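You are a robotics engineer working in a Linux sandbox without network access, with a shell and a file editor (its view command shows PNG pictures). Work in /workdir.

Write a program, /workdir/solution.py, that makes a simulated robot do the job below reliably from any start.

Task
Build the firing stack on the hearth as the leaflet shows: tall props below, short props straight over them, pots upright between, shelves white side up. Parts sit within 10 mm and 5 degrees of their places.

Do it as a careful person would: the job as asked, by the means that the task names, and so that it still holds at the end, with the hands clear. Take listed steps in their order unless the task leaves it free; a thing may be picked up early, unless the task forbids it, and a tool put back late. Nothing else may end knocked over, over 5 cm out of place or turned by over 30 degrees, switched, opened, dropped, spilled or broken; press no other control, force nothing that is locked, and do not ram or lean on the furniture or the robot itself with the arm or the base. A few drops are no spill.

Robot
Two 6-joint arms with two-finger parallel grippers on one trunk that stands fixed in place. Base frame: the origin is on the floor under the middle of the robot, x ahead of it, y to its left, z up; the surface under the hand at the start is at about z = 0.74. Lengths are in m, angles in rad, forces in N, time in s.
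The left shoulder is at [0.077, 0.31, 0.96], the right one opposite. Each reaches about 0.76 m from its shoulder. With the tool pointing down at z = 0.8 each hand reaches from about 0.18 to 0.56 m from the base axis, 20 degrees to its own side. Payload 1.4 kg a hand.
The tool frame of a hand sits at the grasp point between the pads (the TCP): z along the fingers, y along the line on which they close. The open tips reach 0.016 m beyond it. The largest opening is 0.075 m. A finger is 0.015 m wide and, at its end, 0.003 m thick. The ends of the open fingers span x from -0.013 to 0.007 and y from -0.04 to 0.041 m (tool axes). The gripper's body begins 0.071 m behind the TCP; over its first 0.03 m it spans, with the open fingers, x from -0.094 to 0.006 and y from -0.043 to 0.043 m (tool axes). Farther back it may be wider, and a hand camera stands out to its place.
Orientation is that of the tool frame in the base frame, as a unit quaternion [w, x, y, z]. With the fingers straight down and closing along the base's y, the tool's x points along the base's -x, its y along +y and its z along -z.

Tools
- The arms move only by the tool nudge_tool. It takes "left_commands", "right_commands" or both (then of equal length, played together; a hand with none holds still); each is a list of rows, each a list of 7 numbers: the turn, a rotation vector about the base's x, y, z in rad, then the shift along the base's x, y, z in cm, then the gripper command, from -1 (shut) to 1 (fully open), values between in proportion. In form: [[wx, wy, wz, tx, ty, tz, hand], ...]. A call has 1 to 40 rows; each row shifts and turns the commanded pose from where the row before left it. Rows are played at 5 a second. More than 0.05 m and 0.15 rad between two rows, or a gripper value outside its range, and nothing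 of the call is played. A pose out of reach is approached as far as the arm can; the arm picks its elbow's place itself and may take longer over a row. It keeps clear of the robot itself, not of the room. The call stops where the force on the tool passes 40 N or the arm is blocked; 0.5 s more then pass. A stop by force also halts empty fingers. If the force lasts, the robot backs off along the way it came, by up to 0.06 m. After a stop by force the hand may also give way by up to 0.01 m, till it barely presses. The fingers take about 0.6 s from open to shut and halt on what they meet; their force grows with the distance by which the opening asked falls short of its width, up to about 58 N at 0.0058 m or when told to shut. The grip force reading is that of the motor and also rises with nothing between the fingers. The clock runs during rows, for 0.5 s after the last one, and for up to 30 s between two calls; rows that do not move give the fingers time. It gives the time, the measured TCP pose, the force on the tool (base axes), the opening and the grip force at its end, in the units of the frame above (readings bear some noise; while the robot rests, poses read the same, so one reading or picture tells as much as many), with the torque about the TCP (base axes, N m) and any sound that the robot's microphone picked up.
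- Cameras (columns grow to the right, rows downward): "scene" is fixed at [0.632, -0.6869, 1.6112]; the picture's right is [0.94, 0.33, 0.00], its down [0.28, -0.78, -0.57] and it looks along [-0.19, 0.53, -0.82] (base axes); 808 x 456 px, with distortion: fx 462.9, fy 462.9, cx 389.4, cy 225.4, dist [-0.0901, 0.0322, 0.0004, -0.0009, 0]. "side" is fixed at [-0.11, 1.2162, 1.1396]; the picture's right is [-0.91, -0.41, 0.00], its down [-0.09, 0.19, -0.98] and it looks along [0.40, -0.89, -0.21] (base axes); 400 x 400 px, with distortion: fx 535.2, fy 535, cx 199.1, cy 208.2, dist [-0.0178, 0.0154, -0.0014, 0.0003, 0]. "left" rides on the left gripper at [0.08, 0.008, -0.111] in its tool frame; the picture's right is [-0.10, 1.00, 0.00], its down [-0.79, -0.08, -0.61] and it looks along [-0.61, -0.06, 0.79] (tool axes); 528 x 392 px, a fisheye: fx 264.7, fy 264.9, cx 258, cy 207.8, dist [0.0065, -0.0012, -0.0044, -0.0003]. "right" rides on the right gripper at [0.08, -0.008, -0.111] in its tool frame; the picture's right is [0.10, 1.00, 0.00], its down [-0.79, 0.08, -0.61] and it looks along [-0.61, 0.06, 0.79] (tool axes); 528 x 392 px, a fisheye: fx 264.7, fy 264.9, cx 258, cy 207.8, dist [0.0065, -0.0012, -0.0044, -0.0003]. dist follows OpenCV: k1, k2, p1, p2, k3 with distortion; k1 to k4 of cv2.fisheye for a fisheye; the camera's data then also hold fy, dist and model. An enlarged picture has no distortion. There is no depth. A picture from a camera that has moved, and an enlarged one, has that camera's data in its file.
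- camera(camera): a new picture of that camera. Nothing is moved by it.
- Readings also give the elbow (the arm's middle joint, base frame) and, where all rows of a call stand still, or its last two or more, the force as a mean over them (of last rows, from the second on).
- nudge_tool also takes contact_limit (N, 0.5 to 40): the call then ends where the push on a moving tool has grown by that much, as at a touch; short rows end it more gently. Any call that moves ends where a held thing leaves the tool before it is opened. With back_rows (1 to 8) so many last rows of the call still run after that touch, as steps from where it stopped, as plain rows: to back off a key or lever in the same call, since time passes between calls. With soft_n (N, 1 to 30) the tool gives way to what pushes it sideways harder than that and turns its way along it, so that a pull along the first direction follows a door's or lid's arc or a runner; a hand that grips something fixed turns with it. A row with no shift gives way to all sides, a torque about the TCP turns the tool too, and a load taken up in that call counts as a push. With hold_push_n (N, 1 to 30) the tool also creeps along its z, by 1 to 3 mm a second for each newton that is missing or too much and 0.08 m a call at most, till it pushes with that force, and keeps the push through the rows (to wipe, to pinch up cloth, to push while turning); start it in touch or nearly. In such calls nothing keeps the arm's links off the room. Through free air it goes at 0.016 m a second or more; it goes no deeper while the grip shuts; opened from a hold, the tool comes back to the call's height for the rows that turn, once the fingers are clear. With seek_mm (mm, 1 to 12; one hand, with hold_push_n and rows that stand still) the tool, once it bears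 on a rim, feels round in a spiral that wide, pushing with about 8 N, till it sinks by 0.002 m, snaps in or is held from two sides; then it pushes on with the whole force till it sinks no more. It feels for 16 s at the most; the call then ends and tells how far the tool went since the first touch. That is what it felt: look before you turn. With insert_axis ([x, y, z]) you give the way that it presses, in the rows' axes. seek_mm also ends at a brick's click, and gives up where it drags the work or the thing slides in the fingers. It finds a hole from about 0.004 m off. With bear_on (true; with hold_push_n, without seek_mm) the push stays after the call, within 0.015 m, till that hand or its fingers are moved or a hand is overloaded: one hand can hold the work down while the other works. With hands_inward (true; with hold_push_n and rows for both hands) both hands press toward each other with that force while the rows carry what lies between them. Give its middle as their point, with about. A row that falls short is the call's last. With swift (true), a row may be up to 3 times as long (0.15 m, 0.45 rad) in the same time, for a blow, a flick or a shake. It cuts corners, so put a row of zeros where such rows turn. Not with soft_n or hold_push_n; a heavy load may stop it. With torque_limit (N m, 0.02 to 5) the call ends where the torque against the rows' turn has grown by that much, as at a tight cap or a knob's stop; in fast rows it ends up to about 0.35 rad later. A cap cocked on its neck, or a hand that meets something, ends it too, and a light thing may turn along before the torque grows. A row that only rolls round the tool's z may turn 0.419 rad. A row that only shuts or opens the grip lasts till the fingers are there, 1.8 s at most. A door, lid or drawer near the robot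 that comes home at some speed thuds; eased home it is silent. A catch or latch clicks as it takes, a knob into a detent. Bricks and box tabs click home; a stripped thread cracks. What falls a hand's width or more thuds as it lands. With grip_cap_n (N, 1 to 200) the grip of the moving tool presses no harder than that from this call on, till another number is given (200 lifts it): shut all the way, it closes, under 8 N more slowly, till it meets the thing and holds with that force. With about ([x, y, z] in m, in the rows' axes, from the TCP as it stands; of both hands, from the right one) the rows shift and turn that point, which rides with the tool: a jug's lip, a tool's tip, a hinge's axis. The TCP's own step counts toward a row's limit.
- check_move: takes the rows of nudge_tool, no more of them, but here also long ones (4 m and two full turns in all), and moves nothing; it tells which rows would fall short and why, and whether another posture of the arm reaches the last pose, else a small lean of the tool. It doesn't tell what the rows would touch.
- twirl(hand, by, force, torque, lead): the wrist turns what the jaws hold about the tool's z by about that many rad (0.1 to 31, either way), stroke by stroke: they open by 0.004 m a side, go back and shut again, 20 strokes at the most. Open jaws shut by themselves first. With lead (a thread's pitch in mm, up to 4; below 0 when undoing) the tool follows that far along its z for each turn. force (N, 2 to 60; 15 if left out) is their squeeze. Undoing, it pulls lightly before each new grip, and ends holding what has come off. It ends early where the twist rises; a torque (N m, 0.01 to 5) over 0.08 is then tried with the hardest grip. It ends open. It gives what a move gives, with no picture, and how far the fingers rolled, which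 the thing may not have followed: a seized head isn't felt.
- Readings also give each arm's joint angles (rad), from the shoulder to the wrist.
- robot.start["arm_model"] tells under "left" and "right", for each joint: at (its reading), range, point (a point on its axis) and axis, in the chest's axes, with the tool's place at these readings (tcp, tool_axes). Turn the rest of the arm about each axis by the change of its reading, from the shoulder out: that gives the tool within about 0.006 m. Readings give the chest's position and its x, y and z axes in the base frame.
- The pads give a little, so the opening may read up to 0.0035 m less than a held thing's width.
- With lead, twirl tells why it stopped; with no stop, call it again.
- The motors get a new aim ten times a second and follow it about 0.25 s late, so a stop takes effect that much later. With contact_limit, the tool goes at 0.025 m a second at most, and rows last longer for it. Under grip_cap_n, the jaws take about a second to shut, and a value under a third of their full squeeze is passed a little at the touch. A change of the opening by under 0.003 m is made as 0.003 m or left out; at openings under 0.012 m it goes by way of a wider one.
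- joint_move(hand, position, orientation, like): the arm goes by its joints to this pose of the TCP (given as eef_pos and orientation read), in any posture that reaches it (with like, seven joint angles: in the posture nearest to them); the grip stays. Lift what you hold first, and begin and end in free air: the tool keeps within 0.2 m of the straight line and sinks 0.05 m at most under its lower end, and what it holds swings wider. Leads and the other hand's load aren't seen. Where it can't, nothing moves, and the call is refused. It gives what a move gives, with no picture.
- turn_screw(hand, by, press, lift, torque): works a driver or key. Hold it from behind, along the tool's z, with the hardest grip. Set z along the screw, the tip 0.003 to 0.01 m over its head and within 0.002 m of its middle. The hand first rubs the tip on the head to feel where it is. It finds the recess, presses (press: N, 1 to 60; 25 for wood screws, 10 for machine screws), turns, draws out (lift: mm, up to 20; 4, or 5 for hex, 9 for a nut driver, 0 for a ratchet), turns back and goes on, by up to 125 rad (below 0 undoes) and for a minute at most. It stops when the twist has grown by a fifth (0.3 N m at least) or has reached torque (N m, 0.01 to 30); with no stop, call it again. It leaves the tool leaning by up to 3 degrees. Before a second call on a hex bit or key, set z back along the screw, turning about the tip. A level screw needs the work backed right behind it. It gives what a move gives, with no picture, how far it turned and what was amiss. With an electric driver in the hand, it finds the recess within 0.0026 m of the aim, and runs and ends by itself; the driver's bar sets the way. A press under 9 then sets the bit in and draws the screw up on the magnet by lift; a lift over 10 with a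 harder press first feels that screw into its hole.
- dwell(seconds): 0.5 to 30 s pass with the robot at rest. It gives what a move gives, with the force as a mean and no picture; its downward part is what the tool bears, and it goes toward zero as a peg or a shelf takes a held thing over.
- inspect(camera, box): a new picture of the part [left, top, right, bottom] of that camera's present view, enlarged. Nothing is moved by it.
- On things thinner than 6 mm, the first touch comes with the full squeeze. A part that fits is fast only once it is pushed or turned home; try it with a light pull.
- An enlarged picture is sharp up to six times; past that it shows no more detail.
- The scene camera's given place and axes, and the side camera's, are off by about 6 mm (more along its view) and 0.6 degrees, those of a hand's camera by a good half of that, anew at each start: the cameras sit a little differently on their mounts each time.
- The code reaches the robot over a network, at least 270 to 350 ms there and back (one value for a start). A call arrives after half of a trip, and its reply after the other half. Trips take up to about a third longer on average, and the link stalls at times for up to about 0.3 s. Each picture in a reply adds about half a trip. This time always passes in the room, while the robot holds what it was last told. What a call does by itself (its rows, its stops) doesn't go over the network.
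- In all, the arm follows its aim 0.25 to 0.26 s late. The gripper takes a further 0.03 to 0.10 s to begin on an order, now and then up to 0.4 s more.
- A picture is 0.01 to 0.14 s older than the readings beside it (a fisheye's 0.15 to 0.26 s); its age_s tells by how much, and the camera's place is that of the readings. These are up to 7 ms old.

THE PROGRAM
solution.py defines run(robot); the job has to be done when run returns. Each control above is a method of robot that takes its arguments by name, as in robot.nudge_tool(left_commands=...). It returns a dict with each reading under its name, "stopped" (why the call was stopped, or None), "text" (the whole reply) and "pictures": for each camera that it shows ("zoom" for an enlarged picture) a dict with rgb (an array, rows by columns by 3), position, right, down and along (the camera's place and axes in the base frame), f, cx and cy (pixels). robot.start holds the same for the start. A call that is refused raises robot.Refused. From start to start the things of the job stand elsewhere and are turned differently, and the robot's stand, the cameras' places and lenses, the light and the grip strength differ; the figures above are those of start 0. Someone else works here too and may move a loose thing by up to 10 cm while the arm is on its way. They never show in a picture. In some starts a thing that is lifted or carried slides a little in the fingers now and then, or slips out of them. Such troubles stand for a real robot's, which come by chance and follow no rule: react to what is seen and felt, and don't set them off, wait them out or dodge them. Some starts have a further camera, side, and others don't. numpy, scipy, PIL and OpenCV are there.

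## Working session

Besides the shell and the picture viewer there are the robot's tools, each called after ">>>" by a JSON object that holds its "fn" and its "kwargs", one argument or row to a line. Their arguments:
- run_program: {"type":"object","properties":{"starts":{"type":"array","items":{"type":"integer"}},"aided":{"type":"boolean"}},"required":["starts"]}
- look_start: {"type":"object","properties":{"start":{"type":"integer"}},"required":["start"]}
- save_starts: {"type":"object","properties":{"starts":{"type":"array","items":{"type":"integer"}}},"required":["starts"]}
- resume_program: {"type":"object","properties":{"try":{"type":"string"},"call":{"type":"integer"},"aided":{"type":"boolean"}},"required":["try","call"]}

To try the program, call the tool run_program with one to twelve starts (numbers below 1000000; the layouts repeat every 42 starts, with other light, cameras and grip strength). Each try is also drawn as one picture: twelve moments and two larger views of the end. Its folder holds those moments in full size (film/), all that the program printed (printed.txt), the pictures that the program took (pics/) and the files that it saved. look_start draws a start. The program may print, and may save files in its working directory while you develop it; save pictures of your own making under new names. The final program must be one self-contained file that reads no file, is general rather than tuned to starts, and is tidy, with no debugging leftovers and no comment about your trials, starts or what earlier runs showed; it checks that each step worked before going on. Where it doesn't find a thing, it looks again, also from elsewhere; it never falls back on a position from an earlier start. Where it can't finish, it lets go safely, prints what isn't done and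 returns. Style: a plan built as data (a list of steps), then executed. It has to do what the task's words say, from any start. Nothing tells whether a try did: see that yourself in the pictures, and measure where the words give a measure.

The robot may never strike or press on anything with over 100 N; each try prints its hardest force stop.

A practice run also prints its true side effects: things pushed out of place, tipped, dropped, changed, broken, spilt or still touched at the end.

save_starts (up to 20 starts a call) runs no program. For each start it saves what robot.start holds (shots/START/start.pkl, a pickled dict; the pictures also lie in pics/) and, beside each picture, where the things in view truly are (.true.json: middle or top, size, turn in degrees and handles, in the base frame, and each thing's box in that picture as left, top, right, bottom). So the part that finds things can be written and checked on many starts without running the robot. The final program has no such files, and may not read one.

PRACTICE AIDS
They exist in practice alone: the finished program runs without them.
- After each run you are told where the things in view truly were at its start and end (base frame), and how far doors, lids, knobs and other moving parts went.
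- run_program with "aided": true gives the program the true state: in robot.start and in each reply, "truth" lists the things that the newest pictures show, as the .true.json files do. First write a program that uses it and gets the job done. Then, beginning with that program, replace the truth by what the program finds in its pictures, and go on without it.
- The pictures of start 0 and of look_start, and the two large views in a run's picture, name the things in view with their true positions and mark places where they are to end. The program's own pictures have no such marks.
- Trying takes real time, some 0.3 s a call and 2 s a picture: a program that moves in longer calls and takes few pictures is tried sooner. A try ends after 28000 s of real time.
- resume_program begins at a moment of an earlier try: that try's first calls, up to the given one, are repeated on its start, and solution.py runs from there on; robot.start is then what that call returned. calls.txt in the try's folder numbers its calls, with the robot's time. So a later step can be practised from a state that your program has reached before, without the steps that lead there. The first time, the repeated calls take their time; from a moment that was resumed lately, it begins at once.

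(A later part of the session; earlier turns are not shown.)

>>> {"fn": "run_program", "kwargs": {
  "starts": [85,84,88,89,90,92,93,95,96,97,98,99],
  "aided": true
}}

```text
start 85: the program ran to its end; ended at 1034 s after 543 calls; force stops 0; side effects: none; picture: runs/032_start85/film.png
truly, at the start (base frame, m): tall kiln prop middle [0.471, 0.098, 0.777], turned -97.0 degrees; raw blue beaker middle [0.402, -0.052, 0.77], turned 4.0 degrees; tall kiln prop middle [0.419, 0.215, 0.777], turned -86.0 degrees; raw blue beaker middle [0.424, -0.338, 0.77], turned -122.0 degrees; tall kiln prop middle [0.516, 0.371, 0.777], turned -1.0 degrees; raw blue beaker middle [0.479, -0.516, 0.77], turned 144.0 degrees; kiln shelf middle [0.555, 0.225, 0.759], turned -90.0 degrees; short kiln prop middle [0.407, 0.061, 0.762], turned -124.0 degrees; raw pink bowl middle [0.658, 0.383, 0.756], turned -164.0 degrees; short kiln prop middle [0.412, -0.106, 0.762], turned 2.0 degrees; raw pink bowl middle [0.719, 0.25, 0.756], turned 173.0 degrees; short kiln prop middle [0.385, -0.173, 0.762], turned 42.0 degrees; raw pink bowl middle [0.407, -0.451, 0.756], turned 92.0 degrees; kiln shelf middle [0.584, -0.252, 0.759], turned -118.0 degrees; raw green vase middle [0.669, -0.084, 0.771], turned -77.0 degrees; cone pack middle [0.466, 0.412, 0.765], turned 54.0 degrees
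truly, at the end (base frame, m): tall kiln prop middle [0.593, 0.0, 0.817], turned -78.0 degrees; raw blue beaker middle [0.569, 0.045, 0.81], turned 3.0 degrees; tall kiln prop middle [0.513, -0.046, 0.817], turned -107.0 degrees; raw blue beaker middle [0.566, -0.047, 0.81], turned -92.0 degrees; tall kiln prop middle [0.512, 0.047, 0.817], turned -12.0 degrees; raw blue beaker middle [0.487, 0.0, 0.81], turned 174.0 degrees; kiln shelf middle [0.539, -0.001, 0.86], turned -110.0 degrees; short kiln prop middle [0.594, 0.001, 0.887], turned -113.0 degrees; raw pink bowl middle [0.568, 0.045, 0.881], turned 165.0 degrees; short kiln prop middle [0.513, 0.048, 0.887], turned 23.0 degrees; raw pink bowl middle [0.485, -0.002, 0.881], turned -179.0 degrees; short kiln prop middle [0.512, -0.047, 0.887], turned 52.0 degrees; raw pink bowl middle [0.568, -0.045, 0.881], turned 141.0 degrees; kiln shelf middle [0.539, 0.001, 0.915], turned -99.0 degrees; raw green vase middle [0.539, -0.054, 0.951], turned -109.0 degrees; cone pack middle [0.541, 0.053, 0.945], turned 0.0 degrees
END calls 543 pics 151 filled 16 cpu 97

start 84: the program ran to its end; ended at 972 s after 530 calls; force stops 0; side effects: none; picture: runs/032_start84/film.png
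truly, at the start (base frame, m): tall kiln prop middle [0.329, 0.054, 0.777], turned -98.0 degrees; raw blue beaker middle [0.303, -0.019, 0.77], turned 114.0 degrees; tall kiln prop middle [0.283, 0.244, 0.777], turned -96.0 degrees; raw blue beaker middle [0.315, -0.306, 0.77], turned -15.0 degrees; tall kiln prop middle [0.327, 0.358, 0.777], turned -52.0 degrees; raw blue beaker middle [0.475, -0.376, 0.77], turned 133.0 degrees; kiln shelf middle [0.474, 0.194, 0.759], turned -120.0 degrees; short kiln prop middle [0.315, 0.133, 0.762], turned -112.0 degrees; raw pink bowl middle [0.411, 0.364, 0.756], turned 73.0 degrees; short kiln prop middle [0.354, -0.112, 0.762], turned -90.0 degrees; raw pink bowl middle [0.438, 0.469, 0.756], turned -86.0 degrees; short kiln prop middle [0.285, -0.185, 0.762], turned 16.0 degrees; raw pink bowl middle [0.568, -0.367, 0.756], turned 18.0 degrees; kiln shelf middle [0.485, -0.192, 0.759], turned -103.0 degrees; raw green vase middle [0.421, -0.507, 0.771], turned -38.0 degrees; cone pack middle [0.592, 0.385, 0.765], turned 125.0 degrees
truly, at the end (base frame, m): tall kiln prop middle [0.413, 0.047, 0.817], turned -98.0 degrees; raw blue beaker middle [0.465, 0.048, 0.81], turned 43.0 degrees; tall kiln prop middle [0.412, -0.047, 0.817], turned -77.0 degrees; raw blue beaker middle [0.386, 0.001, 0.81], turned 105.0 degrees; tall kiln prop middle [0.493, 0.0, 0.817], turned -123.0 degrees; kiln shelf middle [0.44, 0.0, 0.915], turned -121.0 degrees; short kiln prop middle [0.411, 0.048, 0.887], turned -103.0 degrees; raw pink bowl middle [0.466, 0.047, 0.881], turned 33.0 degrees; short kiln prop middle [0.495, 0.001, 0.887], turned -101.0 degrees; raw pink bowl middle [0.383, 0.001, 0.881], turned 162.0 degrees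; short kiln prop middle [0.411, -0.048, 0.887], turned -4.0 degrees; raw pink bowl middle [0.465, -0.049, 0.881], turned 58.0 degrees; kiln shelf middle [0.438, 0.0, 0.86], turned -83.0 degrees; raw green vase middle [0.441, -0.053, 0.951], turned 21.0 degrees; cone pack middle [0.438, 0.056, 0.945], turned 1.0 degrees
END calls 530 pics 152 filled 16 cpu 99

start 88: the program ran to its end; ended at 1065 s after 564 calls; force stops 0; side effects: none; picture: runs/032_start88/film.png
truly, at the start (base frame, m): tall kiln prop middle [0.323, 0.072, 0.777], turned -80.0 degrees; raw blue beaker middle [0.483, -0.464, 0.77], turned -144.0 degrees; tall kiln prop middle [0.346, 0.231, 0.777], turned -84.0 degrees; raw blue beaker middle [0.748, -0.232, 0.77], turned 0.0 degrees; tall kiln prop middle [0.436, 0.345, 0.777], turned 18.0 degrees; raw blue beaker middle [0.387, -0.42, 0.77], turned 53.0 degrees; kiln shelf middle [0.527, 0.194, 0.759], turned -63.0 degrees; short kiln prop middle [0.368, 0.122, 0.762], turned -118.0 degrees; raw pink bowl middle [0.527, 0.441, 0.756], turned -158.0 degrees; short kiln prop middle [0.346, -0.122, 0.762], turned -127.0 degrees; raw pink bowl middle [0.646, 0.428, 0.756], turned 141.0 degrees; short kiln prop middle [0.348, -0.226, 0.762], turned 62.0 degrees; raw pink bowl middle [0.626, -0.088, 0.756], turned 69.0 degrees; kiln shelf middle [0.477, -0.237, 0.759], turned -95.0 degrees; raw green vase middle [0.598, -0.438, 0.771], turned 109.0 degrees; cone pack middle [0.351, 0.392, 0.765], turned -113.0 degrees
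truly, at the end (base frame, m): tall kiln prop middle [0.463, -0.048, 0.817], turned -100.0 degrees; raw blue beaker middle [0.435, 0.001, 0.81], turned -34.0 degrees; tall kiln prop middle [0.462, 0.046, 0.817], turned -105.0 degrees; raw blue beaker middle [0.519, 0.046, 0.81], turned 0.0 degrees; tall kiln prop middle [0.545, -0.001, 0.817], turned -22.0 degrees; raw blue beaker middle [0.517, -0.047, 0.81], turned 102.0 degrees; kiln shelf middle [0.489, 0.0, 0.915], turned -74.0 degrees; short kiln prop middle [0.462, 0.046, 0.887], turned -108.0 degrees; raw pink bowl middle [0.436, 0.0, 0.881], turned 90.0 degrees; short kiln prop middle [0.542, -0.001, 0.887], turned -137.0 degrees; raw pink bowl middle [0.516, 0.046, 0.881], turned 111.0 degrees; short kiln prop middle [0.463, -0.047, 0.887], turned 82.0 degrees; raw pink bowl middle [0.517, -0.047, 0.881], turned 29.0 degrees; kiln shelf middle [0.488, 0.001, 0.86], turned -86.0 degrees; raw green vase middle [0.49, -0.055, 0.951], turned 149.0 degrees; cone pack middle [0.489, 0.053, 0.945], turned 0.0 degrees
END calls 564 pics 160 filled 16 cpu 105

start 89: the program ran to its end; ended at 2868 s after 629 calls; force stops 0; side effects: setting short2 broken; picture: runs/032_start89/film.png
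truly, at the start (base frame, m): tall kiln prop middle [0.373, 0.081, 0.777], turned 124.0 degrees; raw blue beaker middle [0.572, -0.341, 0.77], turned -82.0 degrees; tall kiln prop middle [0.368, 0.209, 0.777], turned -91.0 degrees; raw blue beaker middle [0.513, -0.428, 0.77], turned -170.0 degrees; tall kiln prop middle [0.374, 0.346, 0.777], turned 77.0 degrees; raw blue beaker middle [0.387, -0.409, 0.77], turned 41.0 degrees; kiln shelf middle [0.523, 0.267, 0.759], turned -90.0 degrees; short kiln prop middle [0.342, 0.028, 0.762], turned -138.0 degrees; raw pink bowl middle [0.349, 0.463, 0.756], turned 157.0 degrees; short kiln prop middle [0.367, -0.048, 0.762], turned 87.0 degrees; raw pink bowl middle [0.725, 0.378, 0.756], turned -57.0 degrees; short kiln prop middle [0.341, -0.106, 0.762], turned -97.0 degrees; raw pink bowl middle [0.492, -0.339, 0.756], turned 176.0 degrees; kiln shelf middle [0.539, -0.162, 0.759], turned -111.0 degrees; raw green vase middle [0.382, -0.168, 0.771], turned 171.0 degrees; cone pack middle [0.505, 0.465, 0.765], turned -3.0 degrees
truly, at the end (base frame, m): tall kiln prop middle [0.462, 0.097, 0.817], turned 113.0 degrees; raw blue beaker middle [0.521, 0.097, 0.81], turned -62.0 degrees; tall kiln prop middle [0.544, 0.049, 0.817], turned -102.0 degrees; raw blue beaker middle [0.517, 0.003, 0.81], turned -130.0 degrees; tall kiln prop middle [0.462, 0.003, 0.817], turned 26.0 degrees; raw blue beaker middle [0.435, 0.051, 0.81], turned 151.0 degrees; kiln shelf middle [0.489, 0.049, 0.86], turned -100.0 degrees; short kiln prop middle [0.545, 0.051, 0.887], turned -99.0 degrees; raw pink bowl middle [0.349, 0.463, 0.756], turned 157.0 degrees; short kiln prop middle [0.461, 0.097, 0.887], turned 107.0 degrees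; raw pink bowl middle [0.725, 0.378, 0.756], turned -57.0 degrees; short kiln prop middle [11.444, -7.524, -60.001], turned -3.0 degrees; raw pink bowl middle [0.492, -0.339, 0.756], turned 176.0 degrees; kiln shelf middle [0.539, -0.162, 0.759], turned -111.0 degrees; raw green vase middle [0.385, -0.17, 0.771], turned 171.0 degrees; cone pack middle [0.505, 0.465, 0.765], turned -3.0 degrees
END calls 629 pics 242 filled 9 cpu 1964

start 90: the program ran to its end; ended at 1125 s after 609 calls; force stops 0; side effects: none; picture: runs/032_start90/film.png
truly, at the start (base frame, m): tall kiln prop middle [0.392, 0.113, 0.777], turned -71.0 degrees; raw blue beaker middle [0.401, -0.175, 0.77], turned 140.0 degrees; tall kiln prop middle [0.402, 0.195, 0.777], turned 91.0 degrees; raw blue beaker middle [0.704, -0.232, 0.77], turned -49.0 degrees; tall kiln prop middle [0.393, 0.411, 0.777], turned 109.0 degrees; raw blue beaker middle [0.4, -0.281, 0.77], turned -25.0 degrees; kiln shelf middle [0.541, 0.312, 0.759], turned -90.0 degrees; short kiln prop middle [0.405, 0.29, 0.762], turned -91.0 degrees; raw pink bowl middle [0.454, 0.505, 0.756], turned 39.0 degrees; short kiln prop middle [0.417, 0.006, 0.762], turned 140.0 degrees; raw pink bowl middle [0.66, 0.549, 0.756], turned -41.0 degrees; short kiln prop middle [0.413, -0.092, 0.762], turned -89.0 degrees; raw pink bowl middle [0.498, -0.368, 0.756], turned -113.0 degrees; kiln shelf middle [0.54, -0.092, 0.759], turned -96.0 degrees; raw green vase middle [0.401, -0.403, 0.771], turned 79.0 degrees; cone pack middle [0.619, 0.472, 0.765], turned 18.0 degrees
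truly, at the end (base frame, m): tall kiln prop middle [0.593, 0.1, 0.817], turned -70.0 degrees; raw blue beaker middle [0.566, 0.147, 0.81], turned -168.0 degrees; tall kiln prop middle [0.512, 0.147, 0.817], turned 92.0 degrees; raw blue beaker middle [0.568, 0.055, 0.81], turned -48.0 degrees; tall kiln prop middle [0.512, 0.053, 0.817], turned 59.0 degrees; raw blue beaker middle [0.487, 0.101, 0.81], turned -14.0 degrees; kiln shelf middle [0.539, 0.098, 0.86], turned -89.0 degrees; short kiln prop middle [0.512, 0.146, 0.887], turned -111.0 degrees; raw pink bowl middle [0.483, 0.099, 0.881], turned -80.0 degrees; short kiln prop middle [0.513, 0.056, 0.887], turned 151.0 degrees; raw pink bowl middle [0.567, 0.146, 0.881], turned -89.0 degrees; short kiln prop middle [0.593, 0.102, 0.887], turned -56.0 degrees; raw pink bowl middle [0.568, 0.053, 0.881], turned -92.0 degrees; kiln shelf middle [0.538, 0.102, 0.915], turned -65.0 degrees; raw green vase middle [0.54, 0.046, 0.951], turned 148.0 degrees; cone pack middle [0.541, 0.154, 0.945], turned 0.0 degrees
END calls 609 pics 173 filled 16 cpu 142

start 92: the program ran to its end; ended at 1016 s after 529 calls; force stops 0; side effects: none; picture: runs/032_start92/film.png
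truly, at the start (base frame, m): tall kiln prop middle [0.29, 0.027, 0.777], turned -25.0 degrees; raw blue beaker middle [0.522, -0.051, 0.77], turned 146.0 degrees; tall kiln prop middle [0.256, 0.183, 0.777], turned -88.0 degrees; raw blue beaker middle [0.256, -0.145, 0.77], turned -60.0 degrees; tall kiln prop middle [0.26, 0.229, 0.777], turned -113.0 degrees; raw blue beaker middle [0.539, -0.365, 0.77], turned -124.0 degrees; kiln shelf middle [0.388, 0.188, 0.759], turned -91.0 degrees; short kiln prop middle [0.306, 0.072, 0.762], turned -90.0 degrees; raw pink bowl middle [0.301, 0.351, 0.756], turned -40.0 degrees; short kiln prop middle [0.232, -0.011, 0.762], turned -136.0 degrees; raw pink bowl middle [0.517, 0.186, 0.756], turned 3.0 degrees; short kiln prop middle [0.239, -0.22, 0.762], turned 74.0 degrees; raw pink bowl middle [0.427, -0.49, 0.756], turned 6.0 degrees; kiln shelf middle [0.405, -0.275, 0.759], turned -90.0 degrees; raw green vase middle [0.276, -0.383, 0.771], turned 60.0 degrees; cone pack middle [0.378, 0.314, 0.765], turned 118.0 degrees
truly, at the end (base frame, m): tall kiln prop middle [0.363, -0.097, 0.817], turned -136.0 degrees; raw blue beaker middle [0.336, -0.047, 0.81], turned -126.0 degrees; tall kiln prop middle [0.444, -0.051, 0.817], turned -139.0 degrees; raw blue beaker middle [0.417, -0.003, 0.81], turned -10.0 degrees; tall kiln prop middle [0.362, -0.003, 0.817], turned -94.0 degrees; raw blue beaker middle [0.416, -0.099, 0.81], turned -84.0 degrees; kiln shelf middle [0.389, -0.05, 0.915], turned -102.0 degrees; short kiln prop middle [0.363, -0.003, 0.887], turned -81.0 degrees; raw pink bowl middle [0.335, -0.051, 0.881], turned 180.0 degrees; short kiln prop middle [0.443, -0.052, 0.887], turned 163.0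 degrees; raw pink bowl middle [0.418, -0.005, 0.881], turned -8.0 degrees; short kiln prop middle [0.362, -0.098, 0.887], turned 23.0 degrees; raw pink bowl middle [0.416, -0.097, 0.881], turned 65.0 degrees; kiln shelf middle [0.389, -0.05, 0.86], turned -51.0 degrees; raw green vase middle [0.391, -0.104, 0.951], turned 149.0 degrees; cone pack middle [0.389, 0.005, 0.945], turned 0.0 degrees
END calls 529 pics 152 filled 16 cpu 106

start 93: the program ran to its end; ended at 1040 s after 567 calls; force stops 0; side effects: none; picture: runs/032_start93/film.png
truly, at the start (base frame, m): tall kiln prop middle [0.403, -0.058, 0.777], turned -62.0 degrees; raw blue beaker middle [0.579, -0.465, 0.77], turned 30.0 degrees; tall kiln prop middle [0.402, 0.007, 0.777], turned -84.0 degrees; raw blue beaker middle [0.423, -0.349, 0.77], turned -153.0 degrees; tall kiln prop middle [0.388, 0.156, 0.777], turned -125.0 degrees; raw blue beaker middle [0.669, -0.461, 0.77], turned 5.0 degrees; kiln shelf middle [0.545, 0.097, 0.759], turned -102.0 degrees; short kiln prop middle [0.388, 0.067, 0.762], turned -105.0 degrees; raw pink bowl middle [0.397, 0.238, 0.756], turned 29.0 degrees; short kiln prop middle [0.426, -0.18, 0.762], turned -73.0 degrees; raw pink bowl middle [0.477, 0.334, 0.756], turned -64.0 degrees; short kiln prop middle [0.384, -0.277, 0.762], turned 52.0 degrees; raw pink bowl middle [0.544, -0.557, 0.756], turned -175.0 degrees; kiln shelf middle [0.55, -0.322, 0.759], turned -90.0 degrees; raw green vase middle [0.693, -0.28, 0.771], turned 64.0 degrees; cone pack middle [0.509, 0.252, 0.765], turned 92.0 degrees
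truly, at the end (base frame, m): tall kiln prop middle [0.513, -0.054, 0.817], turned -33.0 degrees; raw blue beaker middle [0.566, -0.146, 0.81], turned 69.0 degrees; tall kiln prop middle [0.513, -0.147, 0.817], turned -105.0 degrees; raw blue beaker middle [0.484, -0.1, 0.81], turned -38.0 degrees; tall kiln prop middle [0.594, -0.101, 0.817], turned -156.0 degrees; raw blue beaker middle [0.566, -0.052, 0.81], turned 19.0 degrees; kiln shelf middle [0.539, -0.102, 0.915], turned -133.0 degrees; short kiln prop middle [0.514, -0.054, 0.887], turned -126.0 degrees; raw pink bowl middle [0.568, -0.055, 0.881], turned -44.0 degrees; short kiln prop middle [0.596, -0.1, 0.887], turned -84.0 degrees; raw pink bowl middle [0.482, -0.104, 0.881], turned -81.0 degrees; short kiln prop middle [0.511, -0.147, 0.887], turned 72.0 degrees; raw pink bowl middle [0.567, -0.147, 0.881], turned -126.0 degrees; kiln shelf middle [0.54, -0.099, 0.86], turned -90.0 degrees; raw green vase middle [0.54, -0.156, 0.951], turned 83.0 degrees; cone pack middle [0.54, -0.047, 0.945], turned 0.0 degrees
END calls 567 pics 161 filled 16 cpu 110

start 95: the program ran to its end; ended at 1060 s after 537 calls; force stops 0; side effects: none; picture: runs/032_start95/film.png
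truly, at the start (base frame, m): tall kiln prop middle [0.38, 0.153, 0.777], turned 54.0 degrees; raw blue beaker middle [0.392, -0.216, 0.77], turned -37.0 degrees; tall kiln prop middle [0.348, 0.267, 0.777], turned -142.0 degrees; raw blue beaker middle [0.347, 0.069, 0.77], turned 86.0 degrees; tall kiln prop middle [0.488, 0.411, 0.777], turned -77.0 degrees; raw blue beaker middle [0.347, -0.293, 0.77], turned -31.0 degrees; kiln shelf middle [0.546, 0.233, 0.759], turned -61.0 degrees; short kiln prop middle [0.379, 0.203, 0.762], turned -64.0 degrees; raw pink bowl middle [0.393, 0.436, 0.756], turned -128.0 degrees; short kiln prop middle [0.408, -0.038, 0.762], turned 20.0 degrees; raw pink bowl middle [0.63, 0.408, 0.756], turned -107.0 degrees; short kiln prop middle [0.352, -0.138, 0.762], turned -67.0 degrees; raw pink bowl middle [0.496, -0.406, 0.756], turned -140.0 degrees; kiln shelf middle [0.582, -0.146, 0.759], turned -92.0 degrees; raw green vase middle [0.487, -0.3, 0.771], turned -113.0 degrees; cone pack middle [0.535, 0.536, 0.765], turned 74.0 degrees
truly, at the end (base frame, m): tall kiln prop middle [0.463, 0.097, 0.817], turned 84.0 degrees; raw blue beaker middle [0.517, 0.002, 0.81], turned -48.0 degrees; tall kiln prop middle [0.462, 0.003, 0.817], turned -173.0 degrees; raw blue beaker middle [0.519, 0.096, 0.81], turned 87.0 degrees; tall kiln prop middle [0.543, 0.05, 0.817], turned -118.0 degrees; raw blue beaker middle [0.436, 0.051, 0.81], turned 58.0 degrees; kiln shelf middle [0.489, 0.049, 0.86], turned -61.0 degrees; short kiln prop middle [0.462, 0.096, 0.887], turned -75.0 degrees; raw pink bowl middle [0.435, 0.05, 0.881], turned 122.0 degrees; short kiln prop middle [0.544, 0.05, 0.887], turned 8.0 degrees; raw pink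 bowl middle [0.517, 0.096, 0.881], turned -137.0 degrees; short kiln prop middle [0.461, 0.002, 0.887], turned -59.0 degrees; raw pink bowl middle [0.522, 0.006, 0.881], turned -96.0 degrees; kiln shelf middle [0.491, 0.051, 0.915], turned -93.0 degrees; raw green vase middle [0.491, -0.003, 0.951], turned -84.0 degrees; cone pack middle [0.491, 0.103, 0.945], turned 0.0 degrees
END calls 537 pics 152 filled 16 cpu 116

start 96: the program ran to its end; ended at 1013 s after 561 calls; force stops 0; side effects: none; picture: runs/032_start96/film.png
truly, at the start (base frame, m): tall kiln prop middle [0.44, 0.18, 0.777], turned 3.0 degrees; raw blue beaker middle [0.552, -0.223, 0.77], turned 162.0 degrees; tall kiln prop middle [0.456, 0.282, 0.777], turned -63.0 degrees; raw blue beaker middle [0.473, -0.206, 0.77], turned 147.0 degrees; tall kiln prop middle [0.481, 0.391, 0.777], turned 102.0 degrees; raw blue beaker middle [0.477, -0.352, 0.77], turned 47.0 degrees; kiln shelf middle [0.6, 0.333, 0.759], turned -94.0 degrees; short kiln prop middle [0.383, 0.239, 0.762], turned 50.0 degrees; raw pink bowl middle [0.406, 0.446, 0.756], turned 71.0 degrees; short kiln prop middle [0.375, 0.021, 0.762], turned 69.0 degrees; raw pink bowl middle [0.528, 0.508, 0.756], turned -79.0 degrees; short kiln prop middle [0.456, -0.02, 0.762], turned 119.0 degrees; raw pink bowl middle [0.587, -0.351, 0.756], turned -169.0 degrees; kiln shelf middle [0.611, -0.081, 0.759], turned -91.0 degrees; raw green vase middle [0.393, -0.224, 0.771], turned -43.0 degrees; cone pack middle [0.584, 0.489, 0.765], turned 78.0 degrees
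truly, at the end (base frame, m): tall kiln prop middle [0.593, 0.1, 0.817], turned 23.0 degrees; raw blue beaker middle [0.484, 0.101, 0.81], turned 133.0 degrees; tall kiln prop middle [0.512, 0.053, 0.817], turned -92.0 degrees; raw blue beaker middle [0.567, 0.147, 0.81], turned -158.0 degrees; tall kiln prop middle [0.512, 0.147, 0.817], turned 74.0 degrees; raw blue beaker middle [0.571, 0.054, 0.81], turned 67.0 degrees; kiln shelf middle [0.54, 0.1, 0.86], turned -135.0 degrees; short kiln prop middle [0.512, 0.146, 0.887], turned 40.0 degrees; raw pink bowl middle [0.486, 0.099, 0.881], turned -39.0 degrees; short kiln prop middle [0.513, 0.055, 0.887], turned 80.0 degrees; raw pink bowl middle [0.566, 0.145, 0.881], turned -94.0 degrees; short kiln prop middle [0.595, 0.103, 0.887], turned 120.0 degrees; raw pink bowl middle [0.569, 0.055, 0.881], turned -158.0 degrees; kiln shelf middle [0.539, 0.1, 0.915], turned -91.0 degrees; raw green vase middle [0.541, 0.045, 0.951], turned -13.0 degrees; cone pack middle [0.543, 0.153, 0.945], turned 0.0 degrees
END calls 561 pics 151 filled 16 cpu 94

start 97: the program ran to its end; ended at 1058 s after 566 calls; force stops 0; side effects: none; picture: runs/032_start97/film.png
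truly, at the start (base frame, m): tall kiln prop middle [0.31, 0.089, 0.777], turned 57.0 degrees; raw blue beaker middle [0.301, -0.326, 0.77], turned 175.0 degrees; tall kiln prop middle [0.32, 0.257, 0.777], turned 167.0 degrees; raw blue beaker middle [0.345, -0.159, 0.77], turned 7.0 degrees; tall kiln prop middle [0.292, 0.374, 0.777], turned -93.0 degrees; raw blue beaker middle [0.522, -0.442, 0.77], turned -46.0 degrees; kiln shelf middle [0.448, 0.244, 0.759], turned -95.0 degrees; short kiln prop middle [0.278, 0.192, 0.762], turned -134.0 degrees; raw pink bowl middle [0.372, 0.414, 0.756], turned -64.0 degrees; short kiln prop middle [0.345, -0.032, 0.762], turned -37.0 degrees; raw pink bowl middle [0.455, 0.413, 0.756], turned -146.0 degrees; short kiln prop middle [0.28, 0.018, 0.762], turned -22.0 degrees; raw pink bowl middle [0.664, -0.28, 0.756], turned 0.0 degrees; kiln shelf middle [0.499, -0.146, 0.759], turned -67.0 degrees; raw green vase middle [0.445, -0.302, 0.771], turned -159.0 degrees; cone pack middle [0.588, 0.245, 0.765], turned 26.0 degrees
truly, at the end (base frame, m): tall kiln prop middle [0.413, 0.097, 0.817], turned 46.0 degrees; raw blue beaker middle [0.385, 0.05, 0.81], turned -44.0 degrees; tall kiln prop middle [0.413, 0.003, 0.817], turned 168.0 degrees; raw blue beaker middle [0.467, 0.097, 0.81], turned 37.0 degrees; tall kiln prop middle [0.493, 0.05, 0.817], turned 176.0 degrees; raw blue beaker middle [0.467, 0.003, 0.81], turned 3.0 degrees; kiln shelf middle [0.439, 0.049, 0.86], turned -116.0 degrees; short kiln prop middle [0.412, 0.003, 0.887], turned -116.0 degrees; raw pink bowl middle [0.385, 0.049, 0.881], turned -164.0 degrees; short kiln prop middle [0.493, 0.05, 0.887], turned -37.0 degrees; raw pink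 bowl middle [0.467, 0.096, 0.881], turned 162.0 degrees; short kiln prop middle [0.414, 0.098, 0.887], turned 8.0 degrees; raw pink bowl middle [0.466, 0.003, 0.881], turned 20.0 degrees; kiln shelf middle [0.439, 0.05, 0.915], turned -48.0 degrees; raw green vase middle [0.441, -0.004, 0.951], turned -120.0 degrees; cone pack middle [0.44, 0.105, 0.945], turned 0.0 degrees
END calls 566 pics 157 filled 16 cpu 114

start 98: the program ran to its end; ended at 1166 s after 605 calls; force stops 0; side effects: none; picture: runs/032_start98/film.png
truly, at the start (base frame, m): tall kiln prop middle [0.413, 0.107, 0.777], turned -88.0 degrees; raw blue beaker middle [0.411, 0.039, 0.77], turned -129.0 degrees; tall kiln prop middle [0.462, 0.249, 0.777], turned -96.0 degrees; raw blue beaker middle [0.4, -0.362, 0.77], turned -104.0 degrees; tall kiln prop middle [0.455, 0.311, 0.777], turned 33.0 degrees; raw blue beaker middle [0.435, -0.475, 0.77], turned -87.0 degrees; kiln shelf middle [0.601, 0.18, 0.759], turned -65.0 degrees; short kiln prop middle [0.38, 0.18, 0.762], turned -117.0 degrees; raw pink bowl middle [0.373, 0.474, 0.756], turned 179.0 degrees; short kiln prop middle [0.396, -0.082, 0.762], turned 137.0 degrees; raw pink bowl middle [0.657, 0.38, 0.756], turned 27.0 degrees; short kiln prop middle [0.403, -0.133, 0.762], turned 129.0 degrees; raw pink bowl middle [0.671, -0.47, 0.756], turned -104.0 degrees; kiln shelf middle [0.57, -0.23, 0.759], turned -107.0 degrees; raw green vase middle [0.521, -0.405, 0.771], turned -134.0 degrees; cone pack middle [0.49, 0.422, 0.765], turned -32.0 degrees
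truly, at the end (base frame, m): tall kiln prop middle [0.513, -0.048, 0.817], turned -130.0 degrees; raw blue beaker middle [0.567, 0.048, 0.81], turned -130.0 degrees; tall kiln prop middle [0.512, 0.047, 0.817], turned -117.0 degrees; raw blue beaker middle [0.487, 0.002, 0.81], turned -5.0 degrees; tall kiln prop middle [0.594, -0.001, 0.817], turned 2.0 degrees; raw blue beaker middle [0.566, -0.047, 0.81], turned -38.0 degrees; kiln shelf middle [0.539, -0.001, 0.915], turned -66.0 degrees; short kiln prop middle [0.594, -0.002, 0.887], turned -148.0 degrees; raw pink bowl middle [0.571, 0.045, 0.881], turned 126.0 degrees; short kiln prop middle [0.512, 0.047, 0.887], turned 166.0 degrees; raw pink bowl middle [0.488, -0.001, 0.881], turned 17.0 degrees; short kiln prop middle [0.512, -0.047, 0.887], turned 137.0 degrees; raw pink bowl middle [0.569, -0.046, 0.881], turned -104.0 degrees; kiln shelf middle [0.539, 0.002, 0.86], turned -98.0 degrees; raw green vase middle [0.541, -0.053, 0.951], turned -7.0 degrees; cone pack middle [0.539, 0.055, 0.945], turned 1.0 degrees
END calls 605 pics 163 filled 16 cpu 139

start 99: the program ran to its end; ended at 1017 s after 527 calls; force stops 0; side effects: none; picture: runs/032_start99/film.png
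truly, at the start (base frame, m): tall kiln prop middle [0.295, 0.158, 0.777], turned -126.0 degrees; raw blue beaker middle [0.258, -0.207, 0.77], turned -94.0 degrees; tall kiln prop middle [0.294, 0.268, 0.777], turned -82.0 degrees; raw blue beaker middle [0.585, -0.244, 0.77], turned -99.0 degrees; tall kiln prop middle [0.234, 0.284, 0.777], turned -118.0 degrees; raw blue beaker middle [0.345, -0.323, 0.77], turned -52.0 degrees; kiln shelf middle [0.423, 0.311, 0.759], turned -81.0 degrees; short kiln prop middle [0.242, 0.09, 0.762], turned -57.0 degrees; raw pink bowl middle [0.349, 0.564, 0.756], turned 45.0 degrees; short kiln prop middle [0.235, 0.032, 0.762], turned 143.0 degrees; raw pink bowl middle [0.529, 0.459, 0.756], turned 10.0 degrees; short kiln prop middle [0.258, -0.082, 0.762], turned -83.0 degrees; raw pink bowl middle [0.532, -0.318, 0.756], turned -142.0 degrees; kiln shelf middle [0.39, -0.162, 0.759], turned -97.0 degrees; raw green vase middle [0.393, -0.467, 0.771], turned -175.0 degrees; cone pack middle [0.38, 0.474, 0.765], turned -23.0 degrees
truly, at the end (base frame, m): tall kiln prop middle [0.444, 0.051, 0.817], turned -106.0 degrees; raw blue beaker middle [0.417, 0.098, 0.81], turned -43.0 degrees; tall kiln prop middle [0.362, 0.002, 0.817], turned -92.0 degrees; raw blue beaker middle [0.416, 0.003, 0.81], turned -59.0 degrees; tall kiln prop middle [0.363, 0.096, 0.817], turned -118.0 degrees; raw blue beaker middle [0.335, 0.05, 0.81], turned 49.0 degrees; kiln shelf middle [0.39, 0.05, 0.86], turned -120.0 degrees; short kiln prop middle [0.362, 0.002, 0.887], turned -76.0 degrees; raw pink bowl middle [0.334, 0.051, 0.881], turned -76.0 degrees; short kiln prop middle [0.361, 0.099, 0.887], turned -176.0 degrees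; raw pink bowl middle [0.416, 0.096, 0.881], turned -39.0 degrees; short kiln prop middle [0.445, 0.05, 0.887], turned -42.0 degrees; raw pink bowl middle [0.416, 0.003, 0.881], turned -111.0 degrees; kiln shelf middle [0.388, 0.049, 0.915], turned -88.0 degrees; raw green vase middle [0.388, -0.005, 0.951], turned -105.0 degrees; cone pack middle [0.391, 0.103, 0.945], turned 0.0 degrees
END calls 527 pics 152 filled 16 cpu 102
```

```bash
cd /workdir; ls runs | tail -14; python3 dev/sum.py 032 | grep -v "FOUND cpu [0-9]*$\|SEARCH\|GAUGE" | uniq -c | cut -c6-200 | head -120
```

```text
031_start87
031_start91
032_start84
032_start85
032_start88
032_start89
032_start90
032_start92
032_start93
032_start95
032_start96
032_start97
032_start98
032_start99
 1 == 032_start84
 1    END calls 530 pics 152 filled 16 cpu 99 worst 3.5
 1 == 032_start85
 1    END calls 543 pics 151 filled 16 cpu 97 worst 2.7
 1 == 032_start88
 1      beaker right load slid [ 3.6  2.7 -0.1  2.  -3.3  0. ] err[-0.3  0.2  0.5] tilt 3.9/4
 1      bowl left load slid [0.4 0.2 1.4 3.3 0.  0. ] err[ 0.9 -0.1  0.6] tilt 3.8/4
 1    TAKE cone pack left pitch 10/10 tilt 0/0 cost 2.5 -> bench [339.6 143.8 740. ]
 1    END calls 564 pics 160 filled 16 cpu 105 worst 2.2
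 1 == 032_start89
 1      DONE beaker off [ 5.1 -0.3  0.  -0.   0.   0. ]
 1   > set a short prop at 240 degrees, 85 mm over the hearth: the short prop is not in the right hand
 1   > set a short prop at 240 degrees, 85 mm over the hearth: no further short prop was found
 1   > Not done:
 1    END calls 629 pics 242 filled 9 cpu 1964 worst 5.1
 1 == 032_start90
 1   > FOUND cpu 54 ('vase', [417.0, -405.0, 771.0], 'err[ 1.7  0.8 -0.2] tilt 3.5/0', '')
 1    TAKE vase right pitch 30/28 tilt 4/0 cost 1.6 at [ 417.9 -407.1  739.8] cpu 56
 1   > FORGET beaker [ 411.7 -177.4  770. ] err[1.  0.7 0. ] tilt 0.0/0
 1   > set a beaker at 60 degrees, 0 mm over the hearth: the fingers were held up on their way round the beaker
 1   > FOUND cpu 83 ('beaker', [412.0, -178.0, 770.0], 'err[1.  0.5 0. ] tilt 0.0/0', '')
 1   > FORGET beaker [ 412.9 -282.7  770. ] err[-6.1 64.4  0. ] tilt 0.0/0
 1   > set a beaker at 180 degrees, 0 mm over the hearth: a beaker is not where it was
 1   > FOUND cpu 104 ('beaker', [421.0, -345.0, 770.0], 'err[0.9 1.4 0. ] tilt 0.0/0', '')
 1    END calls 609 pics 173 filled 16 cpu 142 worst 2.8
 1 == 032_start92
 1    END calls 529 pics 152 filled 16 cpu 106 worst 3.0
 1 == 032_start93
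 1   > FORGET beaker [ 426.  -338.2  770. ] err[22.1 61.1  0. ] tilt 0.0/0
 1   > set a beaker at 180 degrees, 0 mm over the hearth: a beaker is not where it was
 1   > FOUND cpu 68 ('beaker', [404.0, -397.0, 770.0], 'err[0.8 1.6 0. ] tilt 0.0/0', '')
 1      shelf right load slid [-0.4 -0.4 -3.7 -0.6  1.  -0. ] err[0.3 0.  0.5] tilt 1.4/1
 1      bowl left load slid [0. 0. 0. 0. 0. 0.] err[0.8 1.  0.9] tilt 0.6/6
 1      bowl left load slid [0. 0. 0. 0. 0. 0.] err[1.3 1.4 0.9] tilt 1.9/6
 1      DONE bowl off [-2.7 -3.6  0.   0.  -0.   0. ]
 1    END calls 567 pics 161 filled 16 cpu 110 worst 4.5
 1 == 032_start95
 1   > FORGET tall prop [ 348.8 -100.6  777.5] err[ -33.1 -257.7    0.5] tilt 0.0/0
 1   > FORGET tall prop [400.6 -13.2 777.5] err[  17.6 -169.6    0.5] tilt 0.0/0
 1      bowl right load slid [-0.3  0.5  2.8  0.  -0.4  0.1] err[-3.6 -0.4  2. ] tilt 0.6/1
 1      bowl right load slid [-0.7 -0.   0.2  0.   0.1  0. ] err[-4.5 -0.1  2.6] tilt 0.2/1
 1      DONE bowl off [ 5.   2.7  0.  -0.  -0.   0. ]
 1    END calls 537 pics 152 filled 16 cpu 116 worst 5.7
 1 == 032_start96
 1      DONE beaker off [ 4.1  1.3  0.  -0.  -0.   0. ]
 1      DONE bowl off [ 2.9  2.1  0.   0.  -0.  -0. ]
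 1    END calls 561 pics 151 filled 16 cpu 94 worst 4.3
 1 == 032_start97
 1   > FORGET short prop [346.3 -30.2 762.5] err[ 65.1 -49.8   0.5] tilt 0.0/0
 1   > set a short prop at 0 degrees, 85 mm over the hearth: a short prop is not where it was
 1   > FOUND cpu 80 ('short prop', [287.0, -88.0, 763.0], 'err[0.3 0.4 0.5] tilt 0.0/0', '')
 1    END calls 566 pics 157 filled 16 cpu 114 worst 1.8
 1 == 032_start98
 1      beaker right load slid [-0.3  1.2 -5.6  0.6  0.   0. ] err[-0.3 -0.3  1.1] tilt 0.7/1
 1      DONE bowl off [ 4.3 -2.3  0.  -0.  -0.   0. ]
 1      DONE bowl off [ 3.5 -1.4  0.   0.   0.  -0. ]
 1   > set a cone pack at 90 degrees, 140 mm over the hearth: the cone pack is not in the left hand
 1   > FOUND cpu 114 ('cone pack', [502.0, 428.0, 765.0], 'err[ 0.2 -0.3  0. ] tilt 0.0/0 yaw -33/-33.0', '')
 1      cone pack left load slid [ 0.9  0.4 -2.7 -0.1 -3.8 -0.3] err[-0.2 -0.   0.9] tilt 4.2/4 yaw -1/-1.0
 1   > set a vase at 270 degrees, 140 mm over the hearth: the vase is not in the right hand
 1   > FOUND cpu 135 ('vase', [508.0, -389.0, 771.0], 'err[0.8 1.1 0. ] tilt 0.0/0', '')
 1    END calls 605 pics 163 filled 16 cpu 139 worst 4.9
 1 == 032_start99
 1    END calls 527 pics 152 filled 16 cpu 102 worst 2.4
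```

```bash
cd /workdir; grep -n "TAKE short prop" runs/032_start89/log.txt; n=$(grep -n "is not in the right hand" runs/032_start89/log.txt | head -1 | cut -d: -f1); sed -n "$((n-32)),$((n+25))p" runs/032_start89/log.txt | cut -c1-230
```

```text
306:TAKE short prop left pitch 33/33 tilt 0/0 cost 0.6 at [344.9  25.8 740. ] cpu 63
339:TAKE short prop left pitch 20/20 tilt 0/0 cost 0.3 at [369.5 -50.2 740. ] cpu 67
372:TAKE short prop right pitch 28/28 tilt 0/0 cost 0.4 at [ 342.3 -107.9  740. ] cpu 70
   #298 t576 l settle n2 cmd [-0.2  1.8 -0. ] did [ 0.5  2.3 -2.3] at [462.7  95.5 922.2] lag [-0.6 -0.5  2.3] F [ 1.  -0.5  0. ] w24.0 g23.2 
   #299 t578 l glide n3 cmd [ -0.6  -0.2 -13.5] did [ -1.3   0.2 -11.8] at [461.4  95.7 910.5] lag [ 0.1 -0.7  0.6] F [0.2 0.  0.3] w24.0 g23.1 
   look72 l [900 784] corr [-0.1  0.1 -0.1 -0.   0.1  0.1] 
   load slid [-0.  -0.1  0.   0.   0.  -0. ] err[ 0.3 -0.   0.2] tilt 0.1/0
   #302 t582 l lower n4 cmd [ 0.8 -0.3 -6.8] did [ 0.7 -0.3 -4.3] at [461.9  95.5 906.1] lag [ 0.2 -0.6 -2. ] F [-0.1 -0.3 -1. ] w24.0 g23.1 
   #303 t583 l lower n3 cmd [ 0.1  0.1 -4.8] did [ 0.5  0.4 -4.4] at [462.4  95.9 901.7] lag [-0.2 -0.9 -2.4] F [-1.5  0.6 -0.3] w24.0 g22.9 
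   #304 t584 l lower n2 cmd [-0.4 -0.4 -2.6] did [-0.9 -0.5 -3. ] at [461.5  95.4 898.7] lag [ 0.4 -0.8 -1.9] F [-0.4  1.3  0. ] w24.0 g23.1 
   #305 t586 l lower n2 cmd [ 0.6  0.1 -2. ] did [ 0.5  0.7 -0.8] at [462.   96.2 897.9] lag [ 0.5 -1.4 -3.1] F [-0.9 -0.2 -0.5] w24.0 g23.1 
   #306 t587 l relax n2 cmd [-1.9  2.1  1.2] did [-1.1  0.6 -1.6] at [460.9  96.8 896.3] lag [-0.3  0.1 -0.2] F [0.9 0.2 0.3] w24.0 g23.3 
   #307 t588 l open n2 cmd [0. 0. 0.] did [0. 0. 0.] at [460.9  96.8 896.3] lag [ 1.1 -0.6  1.6] F [-0.3 -1.   0.1] w37.0 g0.1 
   #308 t591 l glide n6 cmd [-0.   0.5 60.1] did [-0.7  0.5 56.8] at [460.2  97.3 953.1] lag [ 1.5 -0.9  4.9] F [-0.5  0.5 -0.8] w37.0 g0.0 
   look73 l [1001  851] corr [ 0.4 -0.6  0.3  0.  -0.1  0. ] 
   confirm short prop [94 67] rel [-27.9  47.8 125. ] err[0.4 0.3 0.5] tilt 0.0/0
DONE short prop off [-1.6  0.6 -0.  -0.  -0.   0. ]
TAKE short prop right pitch 28/28 tilt 0/0 cost 0.4 at [ 342.3 -107.9  740. ] cpu 70
   #310 t598 l follow n23 cmd [-222.7  426.4   49.6] did [-208.1  425.6   53.4] at [ 252.3  522.4 1006.7] lag [-1.  -2.7  1.3] F [ 0.7  1.  -0.1] w37.0 g0.1 
   #311 t603 r follow n22 cmd [ 101.2  416.3 -148.2] did [ 102.7  413.3 -142.8] at [ 338.9 -110.4  865.3] lag [-0.5  0.2 -3.4] F [ 0.  -1.2  1. ] w56.3 g0.0 
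   #312 t605 r open n2 cmd [0. 0. 0.] did [-0.5  0.4 -1.3] at [ 338.4 -110.   864. ] lag [ 0.5 -0.4  1.3] F [ 0.  -0.3  0.1] w38.2 g0.2 
   look74 r [858 681] corr [ 0.7 -0.5  0.  -0.   0.  -0.2] 
   confirm short prop [91 80] rel [-151.1 -153.3   -0. ] err[0.2 0.5 0.5] tilt 0.0/0
   #314 t608 r glide n9 cmd [ -0.8   0.9 -54.9] did [  0.1   0.4 -54.4] at [ 339.  -110.   809.6] lag [ 0.1 -0.1  1.4] F [-0.4  0.1  0.3] w38.2 g0.0 
   look75 r [657 531] corr [ 0.9  0.2  0.1  0.1 -0.1  0. ] 
   confirm short prop [100  86] rel [-151.2 -153.4   -0. ] err[0.1 0.3 0.5] tilt 0.0/0
   #316 t611 r lower n5 cmd [ -1.5  -0.2 -12.2] did [ -0.6   0.4 -10.8] at [ 339.  -109.4  799. ] lag [-0.7 -0.7  0.2] F [ 0.3 -0.8  1.1] w38.2 g0.1 
   #317 t613 r lower n5 cmd [ -0.8  -0.7 -12.2] did [ -0.7  -0.9 -12.3] at [ 338.3 -110.3  786.7] lag [-0.7 -0.5  0.5] F [ 0.8 -0.4  0.5] w38.2 g0.1 
   #318 t615 r lower n4 cmd [-0.1  0.2 -7.5] did [ 0. -0. -7.] at [ 338.3 -110.3  779.6] lag [-0.7 -0.3  0.2] F [ 0.3 -0.4  0.2] w38.2 g0.0 
   #319 t616 r lower n3 cmd [-0.1  0.2 -3.9] did [-0.4 -0.3 -4.2] at [ 337.9 -110.6  775.4] lag [-0.3  0.2  0.6] F [-0.6  0.5  0. ] w38.2 g0.0 
   #320 t618 r lower n2 cmd [ 0.4  0.5 -2. ] did [-0.1  1.  -2.5] at [ 337.8 -109.6  772.9] lag [ 0.2 -0.3  1. ] F [0.7 0.1 0.7] w38.2 g0.0 
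   look76 r [490 374] corr [-0.2 -0.5 -1.1 -0.1 -0.   0.2] 
   #322 t621 r shut n4 cmd [0. 0. 0.] did [ 0.2 -0.3  0. ] at [ 337.7 -110.3  772.2] lag [-1.7 -1.1 -0.2] F [-0.2 -0.5  0.9] w23.8 g22.8 
PUT [465.7  -0.7 865. ]
   #323 t623 r follow n19 cmd [123.8 109.  158.4] did [ 0.  -1.6 94.3] at [ 337.8 -111.9  866.6] lag [124.  108.1  61.2] F [ 0.2  1.4 -0.4] w9.0 g0.1 stopped in row 6 (right hand): the held thing left the tool; the commanded pose 
set a short prop at 240 degrees, 85 mm over the hearth: the short prop is not in the right hand
SEARCH ['short prop'] cpu 71
   #324 t627 r follow n16 cmd [-5.6 12.4 46.6] did [-3.5 13.9 47.2] at [334.3 -98.  913.8] lag [ 0.3  0.3 -0.5] F [-0.6  0.4  0.2] w37.9 g0.1 
   look77 r [918 728] corr [-1.6  1.1 -0.3  0.   0.   0. ] LOW ('vase', (51, 18))
   #326 t632 r follow n15 cmd [-38.  -33.2  -7.6] did [-37.9 -33.3  -8.8] at [ 295.3 -130.5  904.8] lag [-1.9 -0.6  0.6] F [ 1.2 -0.1  0.5] w37.9 g0.1 
   look78 r [679 511] corr [-0.1  0.5  0.5  0.  -0.1 -0.4] 
   #328 t637 r follow n15 cmd [ 35.5 -11.1   5.1] did [ 35.2 -11.5   5.2] at [ 330.7 -141.9  910.4] lag [2.1 0.3 0.2] F [-1.2 -0.6  0.2] w37.9 g0.0 
   look79 r [685 489] corr [-2.5  2.3  0.8 -0.1  0.1 -0.1] 
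FOUND cpu 85
FOUND cpu 97
FOUND cpu 109
   #330 t673 r follow n23 cmd [62.3 95.2  2.4] did [65.2 94.2  3.8] at [394.2 -46.2 914.6] lag [-1.4  0.9 -1.3] F [-0.6 -0.5 -0.7] w37.9 g0.1 
   look80 r [1008  819] corr [ 0.8 -2.3 -1.1  0.  -0.1 -0.4] 
   #332 t677 r follow n13 cmd [-20.9 -20.4  -3.1] did [-21.2 -20.1  -5. ] at [374.  -68.2 908.8] lag [-1.  -0.3  1.7] F [ 1.9  1.2 -1. ] w37.9 g0.1 
   look81 r [769 585] corr [-0.1 -0.2 -0.7 -0.1 -0.1 -0.2] LOW ('tall prop', (24, 9))
   #334 t682 r follow n14 cmd [21.8  1.6  5.1] did [21.3  0.9  6.2] at [395.4 -67.7 914.7] lag [ 1.   1.4 -1.4] F [-0.4 -1.2  0. ] w37.9 g0.1 
   look82 r [773 660] corr [-0.5  0.   0.5 -0.  -0.1  0. ] 
FOUND cpu 123
FOUND cpu 137
FOUND cpu 150
   #336 t720 r follow n31 cmd [ -21.7 -145.3  -10.2] did [ -24.8 -141.1  -10.7] at [ 370.4 -208.8  904.4] lag [ 0.6 -3.2  1. ] F [0.3 0.8 0.6] w37.9 g0.0 
   look83 r [405 309] corr [-1.4  1.5 -0.5 -0.1 -0.   0.2] 
   #338 t724 r follow n13 cmd [ 20.3 -39.1   9. ] did [ 21.6 -40.6  10.3] at [ 391.1 -248.3  914.4] lag [ 0.1  0.7 -1.2] F [-1.1 -0.2 -0.3] w37.9 g0.1 
   look84 r [957 783] corr [-0.8  0.2 -0.   0.1 -0.   0.2] 
   #340 t729 r follow n18 cmd [  2.9 -16.4  -1.1] did [  3.9 -17.4  -2.3] at [ 394.5 -265.4  912.3] lag [-1.3  1.5  1. ] F [ 0.8 -0.4  1. ] w37.9 g0.0 
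   look85 r [457 378] corr [-0.2 -1.3 -0.5  0.1  0.1 -0.2] 
```

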